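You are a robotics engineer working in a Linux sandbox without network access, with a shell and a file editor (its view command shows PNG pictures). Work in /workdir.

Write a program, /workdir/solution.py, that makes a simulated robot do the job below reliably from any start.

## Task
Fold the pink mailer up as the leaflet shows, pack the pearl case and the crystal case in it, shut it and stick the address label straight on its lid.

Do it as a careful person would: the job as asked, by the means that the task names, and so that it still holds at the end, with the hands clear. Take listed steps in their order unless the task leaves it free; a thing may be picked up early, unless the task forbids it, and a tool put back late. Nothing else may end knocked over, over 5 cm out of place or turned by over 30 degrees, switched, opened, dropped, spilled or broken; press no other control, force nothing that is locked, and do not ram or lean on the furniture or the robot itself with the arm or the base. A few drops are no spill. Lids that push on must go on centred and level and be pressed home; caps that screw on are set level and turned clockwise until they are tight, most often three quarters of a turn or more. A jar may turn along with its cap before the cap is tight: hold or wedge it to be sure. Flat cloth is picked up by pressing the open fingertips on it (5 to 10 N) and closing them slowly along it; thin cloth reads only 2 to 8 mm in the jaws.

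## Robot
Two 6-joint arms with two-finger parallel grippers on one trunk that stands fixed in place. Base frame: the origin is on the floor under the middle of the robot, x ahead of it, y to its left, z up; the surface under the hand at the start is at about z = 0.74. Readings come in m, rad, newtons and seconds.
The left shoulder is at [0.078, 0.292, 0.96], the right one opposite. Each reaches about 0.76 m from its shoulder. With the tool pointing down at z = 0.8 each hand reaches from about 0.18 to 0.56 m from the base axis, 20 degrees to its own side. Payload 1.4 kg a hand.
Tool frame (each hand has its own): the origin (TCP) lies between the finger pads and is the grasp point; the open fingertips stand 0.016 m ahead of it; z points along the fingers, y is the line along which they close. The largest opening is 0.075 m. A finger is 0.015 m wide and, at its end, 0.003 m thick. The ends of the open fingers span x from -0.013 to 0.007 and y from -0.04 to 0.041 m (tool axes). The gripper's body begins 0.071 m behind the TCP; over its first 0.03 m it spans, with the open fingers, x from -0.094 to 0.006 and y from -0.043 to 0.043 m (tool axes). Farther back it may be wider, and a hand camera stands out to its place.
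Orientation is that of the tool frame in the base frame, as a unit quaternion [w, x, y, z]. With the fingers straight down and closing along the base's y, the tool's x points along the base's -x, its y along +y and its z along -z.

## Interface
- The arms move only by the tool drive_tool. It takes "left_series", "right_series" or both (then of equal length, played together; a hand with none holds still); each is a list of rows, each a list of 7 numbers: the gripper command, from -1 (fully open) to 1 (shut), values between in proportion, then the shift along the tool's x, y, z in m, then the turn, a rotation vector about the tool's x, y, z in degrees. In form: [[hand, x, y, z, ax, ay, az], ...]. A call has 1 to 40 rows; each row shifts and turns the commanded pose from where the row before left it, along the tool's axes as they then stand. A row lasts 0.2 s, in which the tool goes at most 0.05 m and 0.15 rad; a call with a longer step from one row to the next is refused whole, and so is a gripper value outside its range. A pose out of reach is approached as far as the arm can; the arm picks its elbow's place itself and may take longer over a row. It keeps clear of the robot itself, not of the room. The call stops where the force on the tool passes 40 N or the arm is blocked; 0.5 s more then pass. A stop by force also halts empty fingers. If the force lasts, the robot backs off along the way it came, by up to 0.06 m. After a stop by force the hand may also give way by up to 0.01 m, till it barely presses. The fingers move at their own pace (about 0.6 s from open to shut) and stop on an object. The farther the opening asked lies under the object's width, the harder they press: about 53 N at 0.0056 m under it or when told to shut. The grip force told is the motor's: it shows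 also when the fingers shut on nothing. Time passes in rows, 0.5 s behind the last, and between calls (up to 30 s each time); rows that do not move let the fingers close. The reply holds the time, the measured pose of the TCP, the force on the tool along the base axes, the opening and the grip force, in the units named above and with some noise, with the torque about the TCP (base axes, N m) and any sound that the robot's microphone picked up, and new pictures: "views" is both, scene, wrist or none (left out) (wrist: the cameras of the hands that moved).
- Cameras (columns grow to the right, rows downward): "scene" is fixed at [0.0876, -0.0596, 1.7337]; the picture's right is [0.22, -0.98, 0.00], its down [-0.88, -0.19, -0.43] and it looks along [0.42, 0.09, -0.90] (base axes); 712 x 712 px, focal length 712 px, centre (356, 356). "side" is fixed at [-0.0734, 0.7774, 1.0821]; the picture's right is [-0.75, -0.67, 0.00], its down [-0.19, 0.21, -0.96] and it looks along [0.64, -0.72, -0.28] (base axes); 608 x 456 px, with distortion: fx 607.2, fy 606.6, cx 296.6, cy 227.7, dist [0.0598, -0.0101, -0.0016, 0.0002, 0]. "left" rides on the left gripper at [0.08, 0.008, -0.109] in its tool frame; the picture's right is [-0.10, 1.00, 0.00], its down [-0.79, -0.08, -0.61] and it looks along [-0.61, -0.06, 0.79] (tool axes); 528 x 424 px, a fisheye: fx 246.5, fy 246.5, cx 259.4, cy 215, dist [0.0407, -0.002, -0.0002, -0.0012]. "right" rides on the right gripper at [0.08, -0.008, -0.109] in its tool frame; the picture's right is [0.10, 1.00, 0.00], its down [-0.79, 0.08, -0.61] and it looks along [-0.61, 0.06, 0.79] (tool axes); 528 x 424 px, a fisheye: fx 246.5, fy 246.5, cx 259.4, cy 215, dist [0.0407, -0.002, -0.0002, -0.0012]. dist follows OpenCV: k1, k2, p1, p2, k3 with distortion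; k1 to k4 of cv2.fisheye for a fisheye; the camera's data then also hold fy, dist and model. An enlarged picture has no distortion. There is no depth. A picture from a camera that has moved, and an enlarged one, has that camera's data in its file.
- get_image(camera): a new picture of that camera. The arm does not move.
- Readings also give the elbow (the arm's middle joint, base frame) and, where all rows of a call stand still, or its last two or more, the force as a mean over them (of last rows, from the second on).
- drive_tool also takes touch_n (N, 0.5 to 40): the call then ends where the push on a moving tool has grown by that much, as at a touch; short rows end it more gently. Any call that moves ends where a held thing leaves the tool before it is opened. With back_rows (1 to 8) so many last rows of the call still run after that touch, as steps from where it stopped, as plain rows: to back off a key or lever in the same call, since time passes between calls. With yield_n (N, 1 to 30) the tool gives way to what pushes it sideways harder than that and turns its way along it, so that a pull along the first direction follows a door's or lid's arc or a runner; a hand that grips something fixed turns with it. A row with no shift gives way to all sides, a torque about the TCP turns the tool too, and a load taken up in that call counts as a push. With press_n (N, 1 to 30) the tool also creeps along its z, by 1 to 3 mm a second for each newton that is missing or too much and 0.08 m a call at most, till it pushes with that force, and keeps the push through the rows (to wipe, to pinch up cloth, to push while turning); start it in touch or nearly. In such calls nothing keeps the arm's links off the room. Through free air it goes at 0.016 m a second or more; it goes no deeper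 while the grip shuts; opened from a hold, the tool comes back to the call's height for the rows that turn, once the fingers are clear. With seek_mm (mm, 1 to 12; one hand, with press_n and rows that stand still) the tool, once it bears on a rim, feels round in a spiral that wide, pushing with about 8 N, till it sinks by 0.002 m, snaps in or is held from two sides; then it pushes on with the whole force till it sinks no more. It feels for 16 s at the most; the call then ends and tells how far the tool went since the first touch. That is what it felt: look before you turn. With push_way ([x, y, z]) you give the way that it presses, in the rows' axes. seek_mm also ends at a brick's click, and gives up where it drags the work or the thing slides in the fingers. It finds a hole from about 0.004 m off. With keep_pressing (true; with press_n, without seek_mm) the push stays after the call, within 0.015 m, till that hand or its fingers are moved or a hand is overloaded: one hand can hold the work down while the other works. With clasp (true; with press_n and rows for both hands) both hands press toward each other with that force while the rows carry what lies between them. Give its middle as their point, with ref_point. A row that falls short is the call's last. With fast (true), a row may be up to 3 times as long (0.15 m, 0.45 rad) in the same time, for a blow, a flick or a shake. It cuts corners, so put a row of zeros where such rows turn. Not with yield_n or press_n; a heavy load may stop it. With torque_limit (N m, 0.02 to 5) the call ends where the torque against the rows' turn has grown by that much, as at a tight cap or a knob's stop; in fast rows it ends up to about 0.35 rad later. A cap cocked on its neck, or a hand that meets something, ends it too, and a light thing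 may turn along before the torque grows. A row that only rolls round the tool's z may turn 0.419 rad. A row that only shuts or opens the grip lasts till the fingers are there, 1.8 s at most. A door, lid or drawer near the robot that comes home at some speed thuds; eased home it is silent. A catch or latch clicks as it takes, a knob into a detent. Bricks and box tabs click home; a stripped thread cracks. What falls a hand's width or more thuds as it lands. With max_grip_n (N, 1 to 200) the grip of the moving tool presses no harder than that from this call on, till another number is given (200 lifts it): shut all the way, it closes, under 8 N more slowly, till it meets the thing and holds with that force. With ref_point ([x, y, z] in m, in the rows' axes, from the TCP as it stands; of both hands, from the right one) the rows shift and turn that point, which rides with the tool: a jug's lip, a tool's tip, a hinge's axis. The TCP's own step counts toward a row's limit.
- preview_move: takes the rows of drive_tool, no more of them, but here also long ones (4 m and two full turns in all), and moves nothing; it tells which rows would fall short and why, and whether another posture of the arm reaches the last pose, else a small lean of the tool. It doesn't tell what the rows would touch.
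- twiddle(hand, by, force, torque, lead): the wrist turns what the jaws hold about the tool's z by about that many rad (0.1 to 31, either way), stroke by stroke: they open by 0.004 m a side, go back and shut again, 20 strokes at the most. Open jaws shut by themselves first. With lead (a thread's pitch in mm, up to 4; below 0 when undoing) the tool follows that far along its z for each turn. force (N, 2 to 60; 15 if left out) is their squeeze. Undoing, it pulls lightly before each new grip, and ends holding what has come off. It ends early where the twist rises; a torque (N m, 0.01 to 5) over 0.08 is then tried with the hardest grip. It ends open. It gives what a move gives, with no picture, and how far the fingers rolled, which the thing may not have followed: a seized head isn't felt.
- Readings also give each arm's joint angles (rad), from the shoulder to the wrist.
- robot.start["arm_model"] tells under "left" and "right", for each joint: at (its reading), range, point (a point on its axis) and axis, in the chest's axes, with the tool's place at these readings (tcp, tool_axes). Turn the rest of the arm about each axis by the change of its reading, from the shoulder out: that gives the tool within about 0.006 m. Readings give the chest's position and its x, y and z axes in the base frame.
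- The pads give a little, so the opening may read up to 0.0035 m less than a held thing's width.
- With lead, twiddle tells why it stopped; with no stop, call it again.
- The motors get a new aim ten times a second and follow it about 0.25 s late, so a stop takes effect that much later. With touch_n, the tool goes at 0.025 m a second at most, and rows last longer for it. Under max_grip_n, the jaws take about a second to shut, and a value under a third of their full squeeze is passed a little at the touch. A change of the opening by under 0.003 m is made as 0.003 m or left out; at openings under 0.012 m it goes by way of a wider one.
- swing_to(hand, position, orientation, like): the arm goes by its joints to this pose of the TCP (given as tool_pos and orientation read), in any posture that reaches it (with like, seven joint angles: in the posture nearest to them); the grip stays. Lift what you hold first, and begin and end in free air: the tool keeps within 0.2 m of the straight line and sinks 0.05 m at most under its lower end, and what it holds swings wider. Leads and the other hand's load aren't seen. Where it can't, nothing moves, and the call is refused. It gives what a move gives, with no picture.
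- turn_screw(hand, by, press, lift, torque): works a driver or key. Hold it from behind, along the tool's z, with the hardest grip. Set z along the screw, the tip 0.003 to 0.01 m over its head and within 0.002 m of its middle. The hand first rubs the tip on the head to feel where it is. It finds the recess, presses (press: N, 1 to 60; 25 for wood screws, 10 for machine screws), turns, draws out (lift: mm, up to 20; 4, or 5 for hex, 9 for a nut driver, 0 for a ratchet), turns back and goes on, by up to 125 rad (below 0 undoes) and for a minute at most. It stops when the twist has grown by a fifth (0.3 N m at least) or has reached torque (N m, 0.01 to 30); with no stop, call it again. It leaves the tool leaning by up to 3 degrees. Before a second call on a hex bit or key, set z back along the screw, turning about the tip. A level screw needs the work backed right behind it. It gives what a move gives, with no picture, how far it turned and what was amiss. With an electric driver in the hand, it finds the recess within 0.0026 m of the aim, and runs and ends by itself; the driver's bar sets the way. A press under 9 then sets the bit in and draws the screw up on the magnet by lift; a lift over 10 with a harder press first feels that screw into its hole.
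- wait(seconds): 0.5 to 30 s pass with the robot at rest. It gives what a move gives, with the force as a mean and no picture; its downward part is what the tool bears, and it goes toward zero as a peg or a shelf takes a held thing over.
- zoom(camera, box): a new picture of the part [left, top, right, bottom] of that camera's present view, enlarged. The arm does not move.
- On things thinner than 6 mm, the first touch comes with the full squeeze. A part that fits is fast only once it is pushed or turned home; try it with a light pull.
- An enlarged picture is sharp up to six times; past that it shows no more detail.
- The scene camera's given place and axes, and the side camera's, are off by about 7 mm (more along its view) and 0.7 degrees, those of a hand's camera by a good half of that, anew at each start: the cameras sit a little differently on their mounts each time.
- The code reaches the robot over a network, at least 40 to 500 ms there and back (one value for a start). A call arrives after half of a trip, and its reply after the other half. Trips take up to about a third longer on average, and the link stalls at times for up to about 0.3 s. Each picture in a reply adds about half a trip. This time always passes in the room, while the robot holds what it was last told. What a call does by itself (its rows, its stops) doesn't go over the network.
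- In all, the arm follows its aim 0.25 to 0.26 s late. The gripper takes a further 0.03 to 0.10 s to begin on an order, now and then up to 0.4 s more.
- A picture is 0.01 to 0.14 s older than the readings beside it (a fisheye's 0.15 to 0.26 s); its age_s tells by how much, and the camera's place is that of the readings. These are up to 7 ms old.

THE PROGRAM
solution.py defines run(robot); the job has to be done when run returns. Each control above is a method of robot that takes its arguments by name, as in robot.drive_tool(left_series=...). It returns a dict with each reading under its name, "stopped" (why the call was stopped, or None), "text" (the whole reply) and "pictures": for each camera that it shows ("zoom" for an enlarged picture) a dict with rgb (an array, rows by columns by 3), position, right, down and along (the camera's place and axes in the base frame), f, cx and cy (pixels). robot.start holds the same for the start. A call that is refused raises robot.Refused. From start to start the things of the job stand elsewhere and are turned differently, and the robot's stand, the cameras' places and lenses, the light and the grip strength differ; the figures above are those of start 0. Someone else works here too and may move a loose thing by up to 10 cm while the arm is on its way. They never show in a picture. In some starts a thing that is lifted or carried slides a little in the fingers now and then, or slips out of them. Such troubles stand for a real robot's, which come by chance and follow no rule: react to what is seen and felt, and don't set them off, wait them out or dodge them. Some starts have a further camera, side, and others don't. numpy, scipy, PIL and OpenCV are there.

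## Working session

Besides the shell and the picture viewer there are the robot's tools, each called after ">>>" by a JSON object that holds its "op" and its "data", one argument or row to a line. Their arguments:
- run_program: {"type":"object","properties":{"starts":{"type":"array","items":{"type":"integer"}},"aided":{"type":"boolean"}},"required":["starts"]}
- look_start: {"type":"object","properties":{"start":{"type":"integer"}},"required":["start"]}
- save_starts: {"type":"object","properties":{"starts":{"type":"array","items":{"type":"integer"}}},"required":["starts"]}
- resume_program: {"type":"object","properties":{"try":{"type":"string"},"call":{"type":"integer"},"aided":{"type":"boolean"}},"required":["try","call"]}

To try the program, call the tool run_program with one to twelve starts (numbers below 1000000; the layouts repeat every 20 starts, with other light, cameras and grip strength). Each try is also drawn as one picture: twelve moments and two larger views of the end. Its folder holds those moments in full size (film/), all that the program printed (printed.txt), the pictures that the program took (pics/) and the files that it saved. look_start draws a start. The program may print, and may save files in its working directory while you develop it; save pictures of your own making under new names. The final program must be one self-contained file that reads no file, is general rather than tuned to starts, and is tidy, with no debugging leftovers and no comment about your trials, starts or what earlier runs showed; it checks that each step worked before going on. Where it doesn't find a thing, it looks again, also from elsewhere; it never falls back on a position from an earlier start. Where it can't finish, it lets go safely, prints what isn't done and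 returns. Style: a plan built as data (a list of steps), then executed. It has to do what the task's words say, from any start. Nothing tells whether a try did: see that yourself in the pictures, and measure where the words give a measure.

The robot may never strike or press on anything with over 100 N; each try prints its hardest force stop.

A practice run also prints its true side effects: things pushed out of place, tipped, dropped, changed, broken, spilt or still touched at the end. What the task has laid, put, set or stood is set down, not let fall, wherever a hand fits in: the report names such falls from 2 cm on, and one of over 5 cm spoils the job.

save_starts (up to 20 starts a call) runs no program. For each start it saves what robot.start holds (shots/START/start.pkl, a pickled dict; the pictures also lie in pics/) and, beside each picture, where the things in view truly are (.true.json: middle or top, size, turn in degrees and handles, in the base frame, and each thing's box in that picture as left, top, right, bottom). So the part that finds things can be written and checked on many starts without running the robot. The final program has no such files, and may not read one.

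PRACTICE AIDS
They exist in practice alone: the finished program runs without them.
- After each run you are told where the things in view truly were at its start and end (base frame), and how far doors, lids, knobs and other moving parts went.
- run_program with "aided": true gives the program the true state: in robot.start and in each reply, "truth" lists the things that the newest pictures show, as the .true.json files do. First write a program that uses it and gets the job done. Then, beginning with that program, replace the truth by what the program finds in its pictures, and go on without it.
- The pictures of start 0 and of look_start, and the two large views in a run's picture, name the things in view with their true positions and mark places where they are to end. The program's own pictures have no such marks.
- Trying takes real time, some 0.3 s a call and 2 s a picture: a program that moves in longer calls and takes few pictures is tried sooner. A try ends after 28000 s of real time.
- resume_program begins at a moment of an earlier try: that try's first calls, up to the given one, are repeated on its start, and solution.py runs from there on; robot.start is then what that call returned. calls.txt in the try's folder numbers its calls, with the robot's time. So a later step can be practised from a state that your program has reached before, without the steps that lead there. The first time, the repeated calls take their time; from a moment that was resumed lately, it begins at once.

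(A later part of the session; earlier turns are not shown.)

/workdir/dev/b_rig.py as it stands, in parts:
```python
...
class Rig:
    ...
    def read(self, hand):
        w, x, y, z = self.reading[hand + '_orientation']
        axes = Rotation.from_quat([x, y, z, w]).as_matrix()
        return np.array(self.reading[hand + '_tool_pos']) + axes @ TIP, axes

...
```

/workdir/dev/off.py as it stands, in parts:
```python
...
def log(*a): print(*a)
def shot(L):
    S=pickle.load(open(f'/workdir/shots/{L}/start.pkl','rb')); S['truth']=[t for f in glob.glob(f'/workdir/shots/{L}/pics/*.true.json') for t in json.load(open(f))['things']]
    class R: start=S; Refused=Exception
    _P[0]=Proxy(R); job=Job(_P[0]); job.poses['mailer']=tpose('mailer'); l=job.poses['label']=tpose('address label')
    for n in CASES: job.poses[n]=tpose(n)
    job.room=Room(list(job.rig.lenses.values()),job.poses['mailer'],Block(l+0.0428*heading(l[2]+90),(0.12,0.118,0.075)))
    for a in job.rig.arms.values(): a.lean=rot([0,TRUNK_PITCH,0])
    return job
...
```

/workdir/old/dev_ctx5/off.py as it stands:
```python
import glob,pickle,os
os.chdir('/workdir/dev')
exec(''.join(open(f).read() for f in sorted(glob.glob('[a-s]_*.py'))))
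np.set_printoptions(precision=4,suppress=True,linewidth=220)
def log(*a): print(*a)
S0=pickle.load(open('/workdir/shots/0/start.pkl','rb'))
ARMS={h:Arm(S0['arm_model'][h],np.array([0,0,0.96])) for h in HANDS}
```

```bash
cd /workdir; cat dev/c_flat.py dev/d_cal.py dev/e_card.py dev/f_see.py
```

```text
# ---------------------------------------------------------------- the flat blank in pictures

def mirrored(half):
    return np.array(half + [(-x, y) for x, y in half[::-1] if x]) / 1000


EAR = [(89.4, 54.7), (133, 54.7), (137, 58.7), (137, 88.8), (112.3, 103), (89.4, 104.7)]
WING = [(82.4, 108), (90, 109.5), (98, 113.5), (104.5, 119), (115, 131), (127.7, 151), (127.7, 185.3), (82.4, 201)]
TUCK = [(77.5, 207), (77.5, 233), (75.5, 241.5), (70.5, 249), (63.5, 253.3), (55.5, 254.7)]
NOTCH = [(0, -95.3), (5.5, -96.8), (9.5, -100.8), (11, -106.3)]
OUTLINE = mirrored(
    NOTCH + [(89.4, -106.3)] + [(x, -y) for x, y in EAR[:0:-1]]
    + [(92, -54.7), (92, -53), (146.7, -53), (146.7, -49.7), (204.7, -46.6), (204.7, -37.5), (207, -36),
       (207, 36), (204.7, 37.5), (204.7, 46.6), (146.7, 49.7), (146.7, 53), (92, 53), (92, 54.7)]
    + EAR[1:] + [(89.4, 106.3), (82.4, 106.3)] + WING + [(82.4, 207)] + TUCK)
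SLOTS = [np.array([(x + a, y + b) for a, b in ((-2.1, -11), (-2.1, 11), (2.1, 11), (2.1, -11))]) / 1000
         for x in (-86.3, 86.3) for y in (-27.3, 27.3)]
CARD = 0.0016


def edge_points(polygons, step=0.004):
    """Points along the edges of level polygons, and the edges' directions."""
    points, directions = [], []
    for polygon in polygons:
        for a, b in zip(polygon, np.roll(polygon, -1, 0)):
            length = np.linalg.norm(b - a)
            if length > 0.007:
                along = np.arange(0.002, length - 0.0015, step)
                along += (length - along[-1] - along[0]) / 2
                points += list(a + along[:, None] * (b - a) / length)
                directions += [(b - a) / length] * len(along)
    return np.c_[points, np.zeros(len(points))], np.c_[directions, np.zeros(len(points))]


def blank_edges():
    points, directions = edge_points([OUTLINE] + SLOTS)
    x, y = np.abs(points[:, 0]), np.abs(points[:, 1])
    clear = (x < 0.206) & ~((np.abs(y - 0.054) < 0.0015) & (x < 0.137))
    return points[clear] + CARD * UP, directions[clear]


def pinkness(rgb):
    """1 on the mailer's card and 0 elsewhere, whatever the light."""
    smooth = cv2.GaussianBlur(rgb.astype(np.float32), (0, 0), 0.7)
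    red, green, blue = np.moveaxis(smooth, -1, 0)
    tint = (red + blue - 2 * green) / (red + green + blue + 120)
    card = tint[(red > 110) & (tint > 0.05)]
    level = 0.5 * np.median(card) if card.size > 100 else 0.05
    return np.clip(tint / level - 0.5, 0, 1) * np.clip((red - 55) / 40, 0, 1), smooth


def find_blank(view):
    """The pose of the flat blank that best covers the pink in the picture, and the share that is seen."""
    pink, smooth = pinkness(view.from_above(view.rgb))
    wood = (smooth[..., 0] > 1.2 * smooth[..., 1]) & (smooth[..., 2] < 0.85 * smooth[..., 1])
    score = (pink - 0.15 - wood * (1 - pink)).astype(np.float32)
    best = (-np.inf,)
    for angle in range(-180, 180, 3):
        shape = np.zeros((111, 111), np.float32)
        corners = OUTLINE @ turn(UP, angle)[:2, :2].T / CELL + 55
        cv2.fillPoly(shape, [np.round(corners[:, ::-1] * 16).astype(np.int32)], 1.0, cv2.LINE_8, 4)
        _, top, _, (column, row) = cv2.minMaxLoc(cv2.matchTemplate(score, shape, cv2.TM_CCORR))
        best = max(best, (top / shape.sum(), *GRID[row + 55, column + 55, :2], angle))
    return np.array(best[1:]), best[0]


def fit_to_blank(view, pose, reaches=(30, 20, 12, 8, 5, 3, 3, 2)):
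    """Shift and turn the view's camera till the flat blank's edges fit. Returns how many edge points do."""
    origin, axes = placed(pose)
    points, directions = blank_edges()
    points, directions = origin + points @ axes.T, directions @ axes.T
    pink, smooth = pinkness(view.rgb)
    light = 0.4 * smooth[..., 0] + 0.6 * smooth[..., 2]
    dark = (smooth[..., 0] < 60).astype(np.float32)
    pivot = view.position + view.axes[:, 2] * (view.position[2] - TABLE) * 0.8
    for reach in reaches:
        pixels = view.project(points)
        tangent = unit(view.project(points + 0.001 * directions) - pixels)
        normal = np.c_[-tangent[:, 1], tangent[:, 0]]
        stride = max(0.25, reach / 20)
        k = int(round(max(1.0, reach / 8) / stride))
        offsets = np.arange(-int(reach / stride) - 2 * k, int(reach / stride) + 2 * k + 1) * stride
        lines = pixels[:, None] + offsets[:, None] * normal[:, None]
        p, b, d = (view.sample(image, lines) for image in (pink, light, dark))
        offsets = offsets[2 * k:-2 * k]
        step = (p[:, :-4 * k] + p[:, k:-3 * k] - p[:, 3 * k:-k] - p[:, 4 * k:]) / 2
        if reach <= 5:
            merit = (b[:, k:-3 * k] - b[:, 3 * k:-k]) / (b[:, :-4 * k] + 20) * (step > 0.25) / 0.08
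        else:
            merit = step * (1 - np.maximum(d[:, 4 * k:], d[:, 3 * k:-k])) * (1 - 0.3 * np.abs(offsets) / reach) / 0.4
        miss, good = peaks(merit, offsets)
        good &= view.inside(pixels) & ((points - view.position) @ view.axes[:, 2] > 0.02)
        if good.sum() < 15:
            return 0
        slopes = []
        for nudge in np.eye(6) * 1e-4:
            moved = (points[good] - pivot - nudge[:3]) @ rot(nudge[3:]) + pivot
            slopes.append(((view.project(moved) - pixels[good]) * normal[good]).sum(1) / 1e-4)
        prior = np.diag([2500.0] * 3 + [100.0] * 3) * (10 if reach > 8 else 1)
        change, left = robust_step(np.array(slopes).T, miss[good], max(0.35, reach / 6), prior)
        view.position = pivot + rot(change[3:]) @ (view.position - pivot) + change[:3]
        view.axes = rot(change[3:]) @ view.axes
        pivot = pivot + change[:3]
    return int((np.abs(left) < 0.7).sum())


def peaks(merit, offsets):
    """Where each row of merits is highest, and whether that is a true peak above 1."""
    top = merit.argmax(1)
    inner = np.clip(top, 1, merit.shape[1] - 2)
    a, b, c = (merit[np.arange(len(top)), inner + i] for i in (-1, 0, 1))
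    fine = np.clip(0.5 * (a - c) / (a - 2 * b + c - 1e-9), -1, 1)
    return offsets[inner] + fine * (offsets[1] - offsets[0]), (b > 1) & (top == inner)


def robust_step(slopes, miss, scale, prior, pull=0.0):
    change = np.zeros(slopes.shape[1])
    for widen in (3, 3, 2, 1, 1, 1, 1):
        weight = 1 / (1 + ((miss - slopes @ change) / (scale * widen)) ** 2) ** 2 / scale ** 2
        change = np.linalg.solve(slopes.T @ (slopes * weight[:, None]) + prior, slopes.T @ (weight * miss) + pull)
    return change, miss - slopes @ change


# ---------------------------------------------------------------- calibration on the blank

TRUNK_PITCH = -0.019
NAIL = np.array([0.006, 0.0016, -0.0003])   # the fingertip's corner that a hand camera sees, from TIP
SURVEY = [  # ahead, toward the hand's own side, height, body, tilt, lean
    (0.00, 0.08, 0.10, 0, 0, 0), (0.04, 0.00, 0.09, 45, 25, 90), (0.06, -0.10, 0.09, 10, 30, 150),
    (-0.05, -0.08, 0.10, -50, 20, 60), (0.07, 0.03, 0.09, -80, 30, 180), (0.04, 0.10, 0.11, -20, 20, -140),
    (0.00, 0.10, 0.09, 40, 15, -70)]


def parked(hand):
    return Aim(np.array([0.30, SIGN[hand] * 0.43, 0.95]), DOWN, OPENING)


def nail_pixel(view):
    """Where the dark finger that enters an enlarged picture from below ends."""
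    red = cv2.GaussianBlur(view.rgb[..., 0], (0, 0), 1.5)
    height, width = red.shape
    ground = np.median(red[:height // 4])
    finger = np.percentile(red[-height // 8:], 10)
    _, labels = cv2.connectedComponents((red < (ground + finger) / 2).astype(np.uint8))
    found = np.bincount(labels[-1], minlength=2)[1:]
    if not found.any() or np.percentile(red[:height // 3], 2) < 1.4 * finger + 15:
        return None
    rows, columns = np.nonzero(labels == found.argmax() + 1)
    top = rows.min()
    end = columns[rows == top + int(view.focal[0] * 0.005)]
    if top < 5 or not 0.008 < (np.ptp(end) + 1) / view.focal[0] < 0.045:
        return None
    return np.array([end.mean() + 0.5, top])


def sight_nails(rig, hand):
    """Rays from the hand's camera to the corners of its fingertips: (point in the tool frame, ray in the camera's)."""
    gap, rays = rig.gap(hand), []
    for side in ((-1, 1) if gap > 0.01 else (0,)):
        corner = NAIL * [1, side, 1] + [0, side * gap / 2, 0]
        tip, axes = rig.where(hand)
        close = rig.see(hand, tip + axes @ (corner - [0, 0, 0.002]), 24)
        pixel = nail_pixel(close)
        if pixel is not None:
            rays.append((corner, rig.camera(hand)[1].T @ close.axes @ unit(np.r_[(pixel - close.centre) / close.focal, 1])))
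    return rays


def sight_blank(rig, hand, pose):
    """The arm's posture as read, and its camera's pose in the blank's frame as seen."""
    view = rig.see(hand)
    if fit_to_blank(view, pose) < 70:
        return None
    origin, axes = placed(pose)
    return hand, rig.posture(hand), axes.T @ (view.position - origin), axes.T @ view.axes


def solve_calibration(rig, sights, nails, pose):
    """Fit the arms' errors, the cameras' mounts and the blank's pose to the sights. Returns the pose and each misfit."""
    columns = {h: [np.array(c) for c in zip(*(sight[1:] for sight in sights if sight[0] == h))] for h in HANDS}
    spread = np.r_[np.tile([0.03, 0.015, 0.02, 0.05, 0.04, 0.07] + [0.004] * 3 + [0.005] * 3 + [0.004, 0.006], 2),
                   0.02, 0.02, 0.03]

    def unpack(x):
        for i, hand in enumerate(HANDS):
            arm, own = rig.arms[hand], x[14 * i:14 * i + 14]
            arm.offsets, arm.lean = own[:6], rot([own[12], own[13] + TRUNK_PITCH, 0])
            arm.mount = (arm.stated[0] + own[6:9], rot(own[9:12]) @ arm.stated[1])
        return pose + x[28:] * [1, 1, 57.3]

    def misfit(x):
        origin, axes = placed(unpack(x))
        errors, rays = [], []
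        for hand, (postures, positions, cameras) in columns.items():
            arm = rig.arms[hand]
            tips, tools = arm.pose_at(postures)
            seen = axes @ cameras @ arm.mount[1].T
            errors.append(np.c_[(origin + positions @ axes.T - seen @ arm.mount[0] - tips) / 0.0007,
                                rotvec(seen @ tools.transpose(0, 2, 1)) / 0.002])
            rays += [(unit((corner - arm.mount[0]) @ arm.mount[1]) - ray) / 0.0015 for corner, ray in nails[hand]]
        return np.concatenate([np.vstack(errors).ravel(), *rays, x / spread])

    fit = least_squares(misfit, np.zeros(31), loss='soft_l1', f_scale=1.5, x_scale=0.01)
    return unpack(fit.x), np.linalg.norm(fit.fun[:6 * len(sights)].reshape(-1, 6)[:, :3], axis=1) * 0.0007


def calibrate(rig):
    """Show the blank to both hand cameras from several postures and learn how far the readings are off. Returns its pose."""
    rig.travel({h: rig.direct(h, parked(h)) for h in HANDS}, rest=3)
    for camera in ('scene', 'left', 'right', 'scene'):
        pose, share = find_blank(rig.see(camera))
        if share < 0.3:
            continue
        middle = np.clip(pose[:2] + 0.05 * heading(pose[2] + 90)[:2], [0.33, -0.05], [0.38, 0.05])
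        sights, nails = [], {h: [] for h in HANDS}
        for hand in HANDS:
            side = SIGN[hand]
            for i, (ahead, aside, height, body, tilt, lean) in enumerate(SURVEY):
                tip = np.array([middle[0] + ahead, middle[1] + side * aside, TABLE + height])
                goal = Aim(tip, stance(side * body, tilt, side * lean), OPENING * (i != 1))
                rig.travel({hand: rig.direct(hand, goal)}, rest=3)
                sights.append(sight_blank(rig, hand, pose))
                if len(nails[hand]) < 5:
                    nails[hand] += sight_nails(rig, hand)
            rig.travel({hand: rig.direct(hand, parked(hand))})
        sights = [sight for sight in sights if sight]
        if min(sum(sight[0] == h for sight in sights) for h in HANDS) < 5:
            continue
        pose, misfit = solve_calibration(rig, sights, nails, pose)
        log('calibration', pose, np.round(misfit * 1000, 1), [len(nails[h]) for h in HANDS], [np.degrees(a.offsets).round(1) for a in rig.arms.values()])
        if np.sort(misfit)[-2] < 0.003:
            for h in HANDS:
                rig.aim[h] = Aim(*rig.arms[h].pose_at(rig.arms[h].posture(*rig.command[h])), OPENING, FREE)
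            for name in set(rig.lenses) - set(HANDS):
                fix_camera(rig, name, pose)
            return pose
    raise Trouble('the flat mailer was not found')


def fix_camera(rig, name, pose):
    """Find a fixed camera's true pose from where it shows the blank."""
    view = rig.see(name, in_room(pose, np.c_[OUTLINE, 0 * OUTLINE[:, 0]]), 25)
    if view:
        position, axes = view.position, view.axes
        count = fit_to_blank(view, pose, (45, 30, 20, 12, 8, 5, 3, 3, 2))
        log('camera', name, count, view.position - position)
        if count > 90 and np.linalg.norm(view.position - position) < 0.06:
            rig.fixed[name] = (view.position, view.axes @ axes.T)


# ---------------------------------------------------------------- the mailer as hinged panels

def cut_panels():
    """Each panel's parent, a point on its crease, the way it runs from there when flat, and its outline (mm)."""
    def band(half, near, far):
        return [(-half, near), (half, near), (half, far), (-half, far)]

    def both(half):
        return [tuple(p) for p in mirrored(half) * 1000]

    panels = {'base': (None, (0, 0), (0, 0), band(92, -52.4, 52.4)),
              'front': ('base', (0, -52.4), (0, -1), both(NOTCH + [(89.4, -106.3), (89.4, -52.4)])),
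              'back': ('base', (0, 52.4), (0, 1), band(89.4, 52.4, 106.4)),
              'lid': ('back', (0, 106.4), (0, 1), band(82.4, 106.4, 207.3)),
              'tuck': ('lid', (0, 207.3), (0, 1), both(TUCK))}
    parts = [('front ear', 'front', 89.4, [(x, -y) for x, y in EAR]), ('back ear', 'back', 89.4, EAR),
             ('wing', 'lid', 82.4, WING), ('outer', 'base', 92, [(92, -53), (146.6, -53), (146.6, 53), (92, 53)]),
             ('top', 'outer', 146.6, [(146.6, -49.7), (152.4, -49.7), (152.4, 49.7), (146.6, 49.7)]),
             ('inner', 'top', 152.4, [(152.4, -49.7), (204.7, -46.6), (204.7, 46.6), (152.4, 49.7)])]
    for side, way in (('left', -1), ('right', 1)):
        for name, parent, crease, outline in parts:
            panels[f'{side} {name}'] = (parent if parent in panels else f'{side} {parent}', (way * crease, 0), (way, 0),
                                        [(way * x, y) for x, y in outline])
    return panels


PANELS = cut_panels()
PIVOT = 0.8     # height of the creases' axes over the table, mm


def fold(angles):
    """Turn and shift (mm) that take each panel from the flat blank to its place at these crease angles."""
    moves = {'base': (np.eye(3), np.zeros(3))}
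    for name, (parent, crease, way, _) in list(PANELS.items())[1:]:
        spin, point = turn(np.cross([*way, 0], UP), angles.get(name, 0.0)), np.array([*crease, PIVOT])
        axes, shift = moves[parent]
        moves[name] = (axes @ spin, axes @ (point - spin @ point) + shift)
    return moves


def on_panel(name, point, angles):
    """Where a point of the flat blank (mm) lies when it is folded."""
    axes, shift = fold(angles)[name]
    return axes @ point + shift


def cover_panels(step=9.0):
    """Points all over each panel of the flat blank (mm)."""
    covers = {}
    for name, (_, _, _, outline) in PANELS.items():
        outline = np.array(outline, np.float32)
        lines = [np.linspace(a, b, int((b - a) / step) + 2) for a, b in zip(outline.min(0), outline.max(0))]
        points = [p for p in np.stack(np.meshgrid(*lines), -1).reshape(-1, 2) if cv2.pointPolygonTest(outline, p.tolist(), True) > -0.1]
        covers[name] = np.array([(*p, PIVOT) for p in points + list(outline)])
    return covers


COVERS = cover_panels()


def card_points(angles, outline=False):
    """Points on the folded card, or only its panels' corners, in the mailer's frame (m)."""
    parts = {name: COVERS[name][-len(PANELS[name][3]):] if outline else COVERS[name] for name in PANELS}
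    return np.vstack([parts[name] @ axes.T + shift for name, (axes, shift) in fold(angles).items()]) / 1000


# ---------------------------------------------------------------- colours

WOOD = np.array([0.105, 0.087])


class Colours:
    """What each pixel of a view looks like, with the camera's colour cast taken out."""

    def __init__(self, view):
        red, green, blue = np.moveaxis(cv2.GaussianBlur(view.rgb.astype(np.float32), (0, 0), 0.8), -1, 0)
        self.light = (red + green + blue) / 3
        tint = np.stack([red - green, green - blue], -1) / (3 * self.light + 15)[..., None]
        table = (np.abs(tint - WOOD) < 0.04).all(-1) & (self.light > 40)
        if table.mean() > 0.02:
            tint -= np.median(tint[table], 0) - WOOD
        self.red, self.yellow = tint[..., 0], tint[..., 1]
        self.wood = ramp(self.red, 0.05, 0.08) * ramp(self.yellow, 0.035, 0.065) * ramp(self.light, 15, 35)


def ramp(values, low, high):
    return np.clip((values - low) / (high - low), 0, 1).astype(np.float32)
```

```bash
cd /workdir/dev; cat y_dev.py x_truth.py off.py; for f in bld dry dryall lg mont; do echo "--- $f"; cat $f; done
```

```text
# ================================================================ dev harness
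import pickle, os, traceback, sys, base64, zlib, time
np.set_printoptions(precision=4,suppress=True,linewidth=220)
_LOG=[None]; _P=[None]; DRY=globals().get('DRY'); VERB=[1]
def log(*a):
    if _LOG[0] is None: _LOG[0]=open('log.txt','a')
    print(f'[{_P[0].n if _P[0] else 0}]',*a,file=_LOG[0],flush=True)
def pname(n): return n.replace('pink mailer ','').replace(' wall top',' top').replace(' wall','').replace('lid wing','wing').replace(' flap','').replace('pink ','')
class Proxy:
    def __init__(s,r,n=0): s.r=r; s.n=n; s.start=r.start; s.Refused=r.Refused; s.T={}; s.seen={}; s.eat(r.start)
    def eat(s,rep):
        for t in rep.get('truth',[]): s.T[pname(t['name'])]=t; s.seen[pname(t['name'])]=s.n
    def __getattr__(s,k):
        f=getattr(s.r,k)
        def g(**kw):
            s.n+=1; rep=f(**kw); s.eat(rep)
            extra=[l for l in rep['text'].split('\n') if l and not l.startswith(('left_','right_','time','chest','left joints','right joints','stops so far'))]
            if k=='drive_tool' and (extra or rep['stopped']): log('  !!',str(extra)[:200])
            return rep
        return g
def short(n): return ''.join(w[0] for w in n.split()) if n!='tuck' else 'tk'
def tpose(n): t=_P[0].T[n]; return np.array([*t['centre'][:2],t['yaw']],float)
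def tang(since): return {n:t['now'] for n,t in _P[0].T.items() if 'now' in t and _P[0].seen[n]>=since}
def fa(A): return ' '.join(f'{short(n)}={a:.0f}' for n,a in sorted(A.items()) if abs(a)>1.5)
def both(job,tag=''):
    if 'mailer' not in job.poses: return
    o,a=placed(job.poses['mailer']); m=_P[0].T.get('mailer'); out=[]; f=lambda v,n=0:','.join(f'{x:.{n}f}' for x in v)
    for h in job.busy:
        p,R=job.rig.where(h); out.append(f"{h[0].upper()} {f(a.T@(p-o)*1000)} e {f(a.T@(p-job.rig.aim[h].tip)*1000)} F {f(a.T@job.rig.force(h),1)} g{job.rig.gap(h)*1000:.0f}")
    ap=apart(job.rig.arms,{h:job.rig.aim[h][:3] for h in HANDS})
    log('    .',tag,' | '.join(out),f'apart {ap*1000:.0f}' if ap<0.03 else '','|',m and f"box {f(a.T@(np.array(m['centre'])-o)*1000)} {wrap(m['yaw']-job.poses['mailer'][2]):.0f} t{m['tilt']}",fa(tang(_P[0].n-1)))
_go=Job.go
def go_(s,h,aims,**k):
    try: _go(s,h,aims,**k)
    finally: both(s,h[0])
Job.go=go_
_see=Rig.see
def see_(s,name,*a,**k):
    v=_see(s,name,*a,**k)
    if v: v.call=_P[0].n; v.name=name
    return v
Rig.see=see_
def meta(v): return {k:x for k,x in v.__dict__.items() if k in('position','axes','focal','centre','model','dist','size','call','name')}
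def record(kind,job,views,**more):
    A=tang(min([v.call for v in views]+[_P[0].n]))
    pickle.dump(dict(kind=kind,views=[meta(v) for v in views],pose=job.poses['mailer'],angles=dict(job.angles),tangles=A,truth={n:t for n,t in _P[0].T.items() if 'now' not in t},busy=list(job.busy),step=STEP[0],**more),open('looks.pkl','ab')); return A
def truth_track(s,views,bent):
    if DRY: return
    A=record('look',s,views,bent=bent); s.angles.update(A); e=tpose('mailer')-s.poses['mailer']; s.poses['mailer']=tpose('mailer')
    for n in CASES: s.poses[n]=tpose(n)
    log('  look',s.poses['mailer'].round(3),f'off {e[0]*1000:.0f},{e[1]*1000:.0f},{wrap(e[2]):.0f}',fa({n:s.angles[n] for n in bent}),'unseen '+str([n for n in bent if n not in A]) if any(n not in A for n in bent) else '')
def truth_survey(s):
    rig=s.rig; views=[rig.see(h) for h in HANDS]+[rig.see(n) for n in rig.lenses if n not in HANDS]
    rig.travel({h:rig.direct(h,s.lookout(h)) for h in HANDS},rest=3); views+=[rig.see(h) for h in HANDS]
    record('survey',s,views); l=tpose('address label')
    s.room=Room(views,s.poses['mailer'],Block(l+0.0428*heading(l[2]+90),(0.12,0.118,0.075))); s.poses['label']=l
    for n in CASES: s.poses[n]=tpose(n)
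def dump(job,i):
    r=job.rig.robot; job.rig.robot=None
    d=job.__dict__|{'busy':{h:tuple(a) for h,a in job.busy.items()},'room':job.room and {k:(tuple(v) if k=='feeder' else (v*1000).clip(-120,120).round().astype(np.int8)) for k,v in job.room.__dict__.items()},'rig':job.rig.__dict__|{'arms':{h:a.__dict__ for h,a in job.rig.arms.items()},'aim':{h:tuple(a) for h,a in job.rig.aim.items()},'lenses':{k:v.__dict__|{'rgb':None} for k,v in job.rig.lenses.items()}}}
    pickle.dump((d,i,r.n,r.T),open(f'ck_{i:02d}.pkl','wb')); job.rig.robot=r
def make(cls,d): o=cls.__new__(cls); o.__dict__.update(d); return o
def restore(d,robot):
    job=make(Job,d); job.rig=make(Rig,d['rig']); job.rig.arms={h:make(Arm,a) for h,a in d['rig']['arms'].items()}; job.rig.robot=robot
    job.rig.aim={h:Aim(*a) for h,a in job.rig.aim.items()}; job.busy={h:Aim(*a) for h,a in job.busy.items()}; job.rig.lenses={k:make(View,v) for k,v in job.rig.lenses.items()}
    job.room=d['room'] and make(Room,{k:(Block(*v) if k=='feeder' else v/1000.) for k,v in d['room'].items()}); return job
STEP=[0]
def run(robot):
    first=0
    if RESUME:
        d,first,n,T=pickle.loads(zlib.decompress(base64.b64decode(RESUME))); _P[0]=robot=Proxy(robot,n); robot.seen=dict.fromkeys(T,0)|robot.seen; robot.T=T|robot.T; job=restore(d,robot)
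    else:
        _P[0]=robot=Proxy(robot); job=Job(robot)
    try:
        for i,(name,fn,*args) in enumerate(PLAN):
            if i<first: continue
            if i>=STOP: break
            STEP[0]=i; log('=== step',i,name,f'cpu {time.process_time():.0f}'); fn(job,*args); dump(job,i+1)
        log('END OK')
    except Exception:
        t=traceback.format_exc().split('\n'); log('Traceback',' < '.join(l.strip()[18:].split(', ',1)[-1] for l in t[::-1] if l.startswith('  File'))[:190],t[-2])
Job.track=truth_track; Job.survey=truth_survey
import glob,pickle,os,json
os.chdir('/workdir/dev')
exec(''.join(open(f).read() for f in sorted(glob.glob('[a-s]_*.py'))+['y_dev.py']))
def log(*a): print(*a)
def shot(L):
    S=pickle.load(open(f'/workdir/shots/{L}/start.pkl','rb')); S['truth']=[t for f in glob.glob(f'/workdir/shots/{L}/pics/*.true.json') for t in json.load(open(f))['things']]
    class R: start=S; Refused=Exception
    _P[0]=Proxy(R); job=Job(_P[0]); job.poses['mailer']=tpose('mailer'); l=job.poses['label']=tpose('address label')
    for n in CASES: job.poses[n]=tpose(n)
    job.room=Room(list(job.rig.lenses.values()),job.poses['mailer'],Block(l+0.0428*heading(l[2]+90),(0.12,0.118,0.075)))
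    for a in job.rig.arms.values(): a.lean=rot([0,TRUNK_PITCH,0])
    return job
def ck(run,i):
    d=pickle.load(open(glob.glob(f'/workdir/runs/{run}*')[0]+f'/ck_{i:02d}.pkl','rb')); return restore(d[0],None)
--- bld
#!/usr/bin/env python3
"""bld [-r RUN STEP] [-s STOP] extra.py ... : build dev solution from parts ([a-x]_*.py) + extras; prints the resume call"""
import sys,glob,os,pickle,base64,zlib,py_compile,re
os.chdir('/workdir/dev'); a=sys.argv[1:]; res='None'; stop=99
while a and a[0] in('-r','-s'):
    if a[0]=='-r':
        run=glob.glob('/workdir/runs/'+a[1]+'*')[0]; raw=open(f'{run}/ck_{int(a[2]):02d}.pkl','rb').read(); res=repr(base64.b64encode(zlib.compress(raw)).decode())
        print('resume: try',os.path.basename(run),'call',pickle.loads(raw)[2]); a=a[3:]
    else: stop=int(a[1]); a=a[2:]
parts=[f for f in sorted(glob.glob('[a-s]_*.py'))]
src=''.join(open(f).read() for f in parts+['y_dev.py']+a)+f'\nSTOP={stop}\nRESUME={res}\n'
compile(src,'solution.py','exec'); open('/workdir/solution.py','w').write(src); print('built',len(src))
--- dry
#!/usr/bin/env python3
"""dry [-v] layouts..: run solution.py against a mock robot that tracks perfectly (log in /tmp/dryN/log.txt)"""
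import sys,os,pickle,copy,json,glob,numpy as np,zlib,base64,time
from scipy.spatial.transform import Rotation as Ro
class M:
    class Refused(Exception): pass
    def __init__(s):
        s.start=dict(S); s.r={k:v for k,v in S.items() if k!='pictures'}; s.width=None
        if G['RESUME']: s.r.update(pickle.loads(zlib.decompress(base64.b64decode(G['RESUME'])))[0]['rig']['reading'])
        else: s.start['truth']=[t for f in glob.glob(f'/workdir/shots/{L}/pics/*.true.json') for t in json.load(open(f))['things']]
    def rep(s,**k): return dict(s.r,text='',stopped=None,**k)
    def drive_tool(s,**k):
        for h in('left','right'):
            if h+'_series' not in k: continue
            w,x,y,z=s.r[h+'_orientation']; R=Ro.from_quat([x,y,z,w]).as_matrix(); p=np.array(s.r[h+'_tool_pos'])
            assert len(k[h+'_series'])<=40
            for row in k[h+'_series']:
                assert np.linalg.norm(row[1:4])<=0.05 and np.linalg.norm(row[4:])<=8.59,row
                p=p+R@row[1:4]; R=R@Ro.from_rotvec(row[4:],degrees=True).as_matrix()
            x,y,z,w=Ro.from_matrix(R).as_quat(); s.r[h+'_orientation']=[w,x,y,z]; s.r[h+'_tool_pos']=list(p); s.r[h+'_finger_gap']=(1-row[0])*0.0375
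        return s.rep(pictures={})
    def get_image(s,camera): return s.rep(pictures={camera:S['pictures'][camera]})
    def zoom(s,camera,box): return s.rep(pictures={'zoom':S['pictures'][camera]})
    def swing_to(s,hand,position,orientation,like=None): s.r[hand+'_orientation']=orientation; s.r[hand+'_tool_pos']=position; return s.rep()
    def wait(s,seconds): return s.rep()
    def preview_move(s,**k): return s.rep()
def survey(job):
    g=type('g',(),G); job.poses['mailer']=g.tpose('mailer'); l=g.tpose('address label'); job.poses['label']=l
    for n in g.CASES: job.poses[n]=g.tpose(n)
    job.room=g.Room(list(job.rig.lenses.values()),job.poses['mailer'],g.Block(l+0.0428*g.heading(l[2]+90),(0.12,0.118,0.075)))
    for a in job.rig.arms.values(): a.lean=g.rot([0,g.TRUNK_PITCH,0])
    job.rig.travel({h:job.rig.direct(h,job.lookout(h)) for h in g.HANDS})
src=open('/workdir/solution.py').read()
for L in [int(a) for a in sys.argv[1:] if a!='-v'] or [15]:
    os.makedirs(f'/tmp/dry{L}',exist_ok=True); os.chdir(f'/tmp/dry{L}'); os.system('rm -f ./*')
    G={'__name__':'sol','DRY':True}; exec(compile(src,'solution.py','exec'),G); S=pickle.load(open(f'/workdir/shots/{L}/start.pkl','rb'))
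    G['PLAN'][:2]=[('m',lambda j:0),('s',survey)]; G['Job'].held=lambda *a,**k:0; G['Job'].track=lambda *a,**k:0; G['Job'].glance=lambda *a,**k:0; t0=time.time()
    G['run'](M()); t=open('log.txt').read(); out=[]
    for l in t.split('\n'):
        w=l.split()
        if '=== step' in l: st=w[3]
        elif '  room ' in l: p=np.array(l.split('->')[1].split('rating')[0].strip(' []').split(),float); out.append(f'{st}:{p[0]*100:.0f},{p[1]*100:.0f},{p[2]:.0f}r{w[-1]}')
        elif '  stow ' in l: out.append('S'+w[2][0])
    print(L,' '.join(out),f'{time.time()-t0:.0f}s',t[t.index('Traceback'):][:300].strip() if 'Traceback' in t else 'ok')
--- dryall
#!/bin/bash
(./dry 0 1 2 3 4 5 6 7 8 9 > /tmp/a.txt 2>&1 &  ./dry 10 11 12 13 14 15 16 17 18 19 > /tmp/b.txt 2>&1; wait); cat /tmp/a.txt /tmp/b.txt | sed 's/Traceback.*in run//' | cut -c1-260
--- lg
#!/bin/bash
# lg [RUN] : print log of newest (or named) run
d=$( [ -n "$1" ] && ls -d /workdir/runs/$1* | head -1 || ls -dt /workdir/runs/* | head -1); echo $d; cut -c1-${W:-230} $d/log.txt
--- mont
#!/usr/bin/env python3
"""mont RUN cols size n1 n2 ... : montage of pictures by call number (RUN '-' = newest) -> view/m.png"""
import sys,glob,cv2,numpy as np,os
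run=sys.argv[1]
run=sorted(glob.glob('/workdir/runs/*'),key=os.path.getmtime)[-1] if run=='-' else glob.glob('/workdir/runs/'+run+'*')[0]
cols,size=int(sys.argv[2]),int(sys.argv[3]); fs=[]
for a in sys.argv[4:]:
    fs+=sorted(glob.glob(f'{run}/pics/{int(a):03d}_*.png') if a.isdigit() else (glob.glob(f'{run}/pics/*{a}*.png') or glob.glob(f'{run}/{a}*.png') or glob.glob(f'{run}/{a}*.jpg')))
ims=[]
for f in fs:
    im=cv2.imread(f); k=size/im.shape[1]; im=cv2.resize(im,None,fx=k,fy=k,interpolation=cv2.INTER_AREA)
    im=im[:,:size]
    cv2.putText(im,os.path.basename(f)[:-4],(3,14),0,0.45,(0,255,255),1); ims.append(im)
rows=[]
for i in range(0,len(ims),cols):
    r=ims[i:i+cols]; H=max(x.shape[0] for x in r); R=np.zeros((H,size*cols,3),np.uint8)
    for j,x in enumerate(r): R[:x.shape[0],j*size:j*size+x.shape[1]]=x
    rows.append(R)
cv2.imwrite('/workdir/view/m.png',np.vstack(rows)); print(run,len(ims))
```

```bash
cd /workdir/dev; cat > /tmp/t.py <<'E'
exec(open('/workdir/dev/off.py').read())
job=shot(1); a=job.rig.arms['left']; print(a.range.round(2), a.lengths, a.hand)
import itertools
for L in (1,10,16):
    print(L, open(f'/tmp/dry{L}/log.txt').read()[-700:])
E
python3 /tmp/t.py
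```

```text
[[-2.58  3.02]
 [-1.54  2.06]
 [ 0.03  3.05]
 [-1.54  1.54]
 [ 0.03  3.11]
 [-2.06  2.06]] [0.02   0.264  0.2522 0.074 ] [0.045  0.     0.1823]
1  r R 171,-0,73 e 0,-0,-0 F 0.3,-0.6,0.1 g56  | box 82,70,1 -13 t0 
[33] === step 4 lift the left back ear cpu 15
[35]     . l L -115,72,6 e -0,-0,-0 F 0.9,-0.5,0.5 g51  | box 82,70,1 -13 t0 
[36]     . l L -102,74,1 e 8,2,-1 F 0.9,-0.5,0.5 g51  | box 82,70,1 -13 t0 
[37]     . l L -113,72,-12 e -6,-0,-13 F 0.9,-0.5,0.5 g51  | box 82,70,1 -13 t0 
[38]     . l L -113,72,-12 e -6,-0,-13 F 0.9,-0.5,0.5 g30  | box 82,70,1 -13 t0 
[38]     . l L -113,72,-12 e -6,-0,-13 F 0.9,-0.5,0.5 g30  | box 82,70,1 -13 t0 
[38] Traceback line 324, in play < line 1309, in go < line 1570, in go_ < line 1288, in perform < line 1505, in bend < line 1614, in run sol.Trouble: a pose lies out of the left arm's reach

10   . r R 171,-0,73 e 0,-0,-0 F 0.5,-0.4,-0.2 g56  | box 1,-82,1 -18 t0 
[39] === step 4 lift the left back ear cpu 3
[41]     . l L -115,72,6 e -0,-0,-0 F 0.4,-0.5,1.0 g51  | box 1,-82,1 -18 t0 
[42]     . l L -102,74,1 e 8,2,-1 F 0.4,-0.5,1.0 g51  | box 1,-82,1 -18 t0 
[43]     . l L -114,72,-12 e -6,0,-12 F 0.4,-0.5,1.0 g51  | box 1,-82,1 -18 t0 
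[44]     . l L -114,72,-12 e -6,0,-12 F 0.4,-0.5,1.0 g30  | box 1,-82,1 -18 t0 
[44]     . l L -114,72,-12 e -6,0,-12 F 0.4,-0.5,1.0 g30  | box 1,-82,1 -18 t0 
[44] Traceback line 324, in play < line 1309, in go < line 1570, in go_ < line 1288, in perform < line 1505, in bend < line 1614, in run sol.Trouble: a pose lies out of the left arm's reach

16 0,1 0 t0 
[11]     . l L -171,-0,73 e -0,-0,-0 F 0.9,-0.4,0.0 g56  | box 0,0,1 0 t0 
[14] === step 3 loosen the right inner wall cpu 85
[16]     . r R 180,-0,6 e 0,-0,-0 F -0.3,-0.1,0.3 g55  | box 0,0,1 0 t0 
[17]     . r R 168,0,0 e -7,0,-1 F -0.3,-0.1,0.3 g55  | box 0,0,1 0 t0 
[18]     . r R 175,-1,-12 e 2,-1,-13 F -0.3,-0.1,0.3 g55  | box 0,0,1 0 t0 
[19]     . r R 175,-1,-12 e 2,-1,-13 F -0.3,-0.1,0.3 g30  | box 0,0,1 0 t0 
[19]     . r R 175,-1,-12 e 2,-1,-13 F -0.3,-0.1,0.3 g30  | box 0,0,1 0 t0 
[19] Traceback line 324, in play < line 1309, in go < line 1570, in go_ < line 1288, in perform < line 1505, in bend < line 1614, in run sol.Trouble: a pose lies out of the right arm's reach
```

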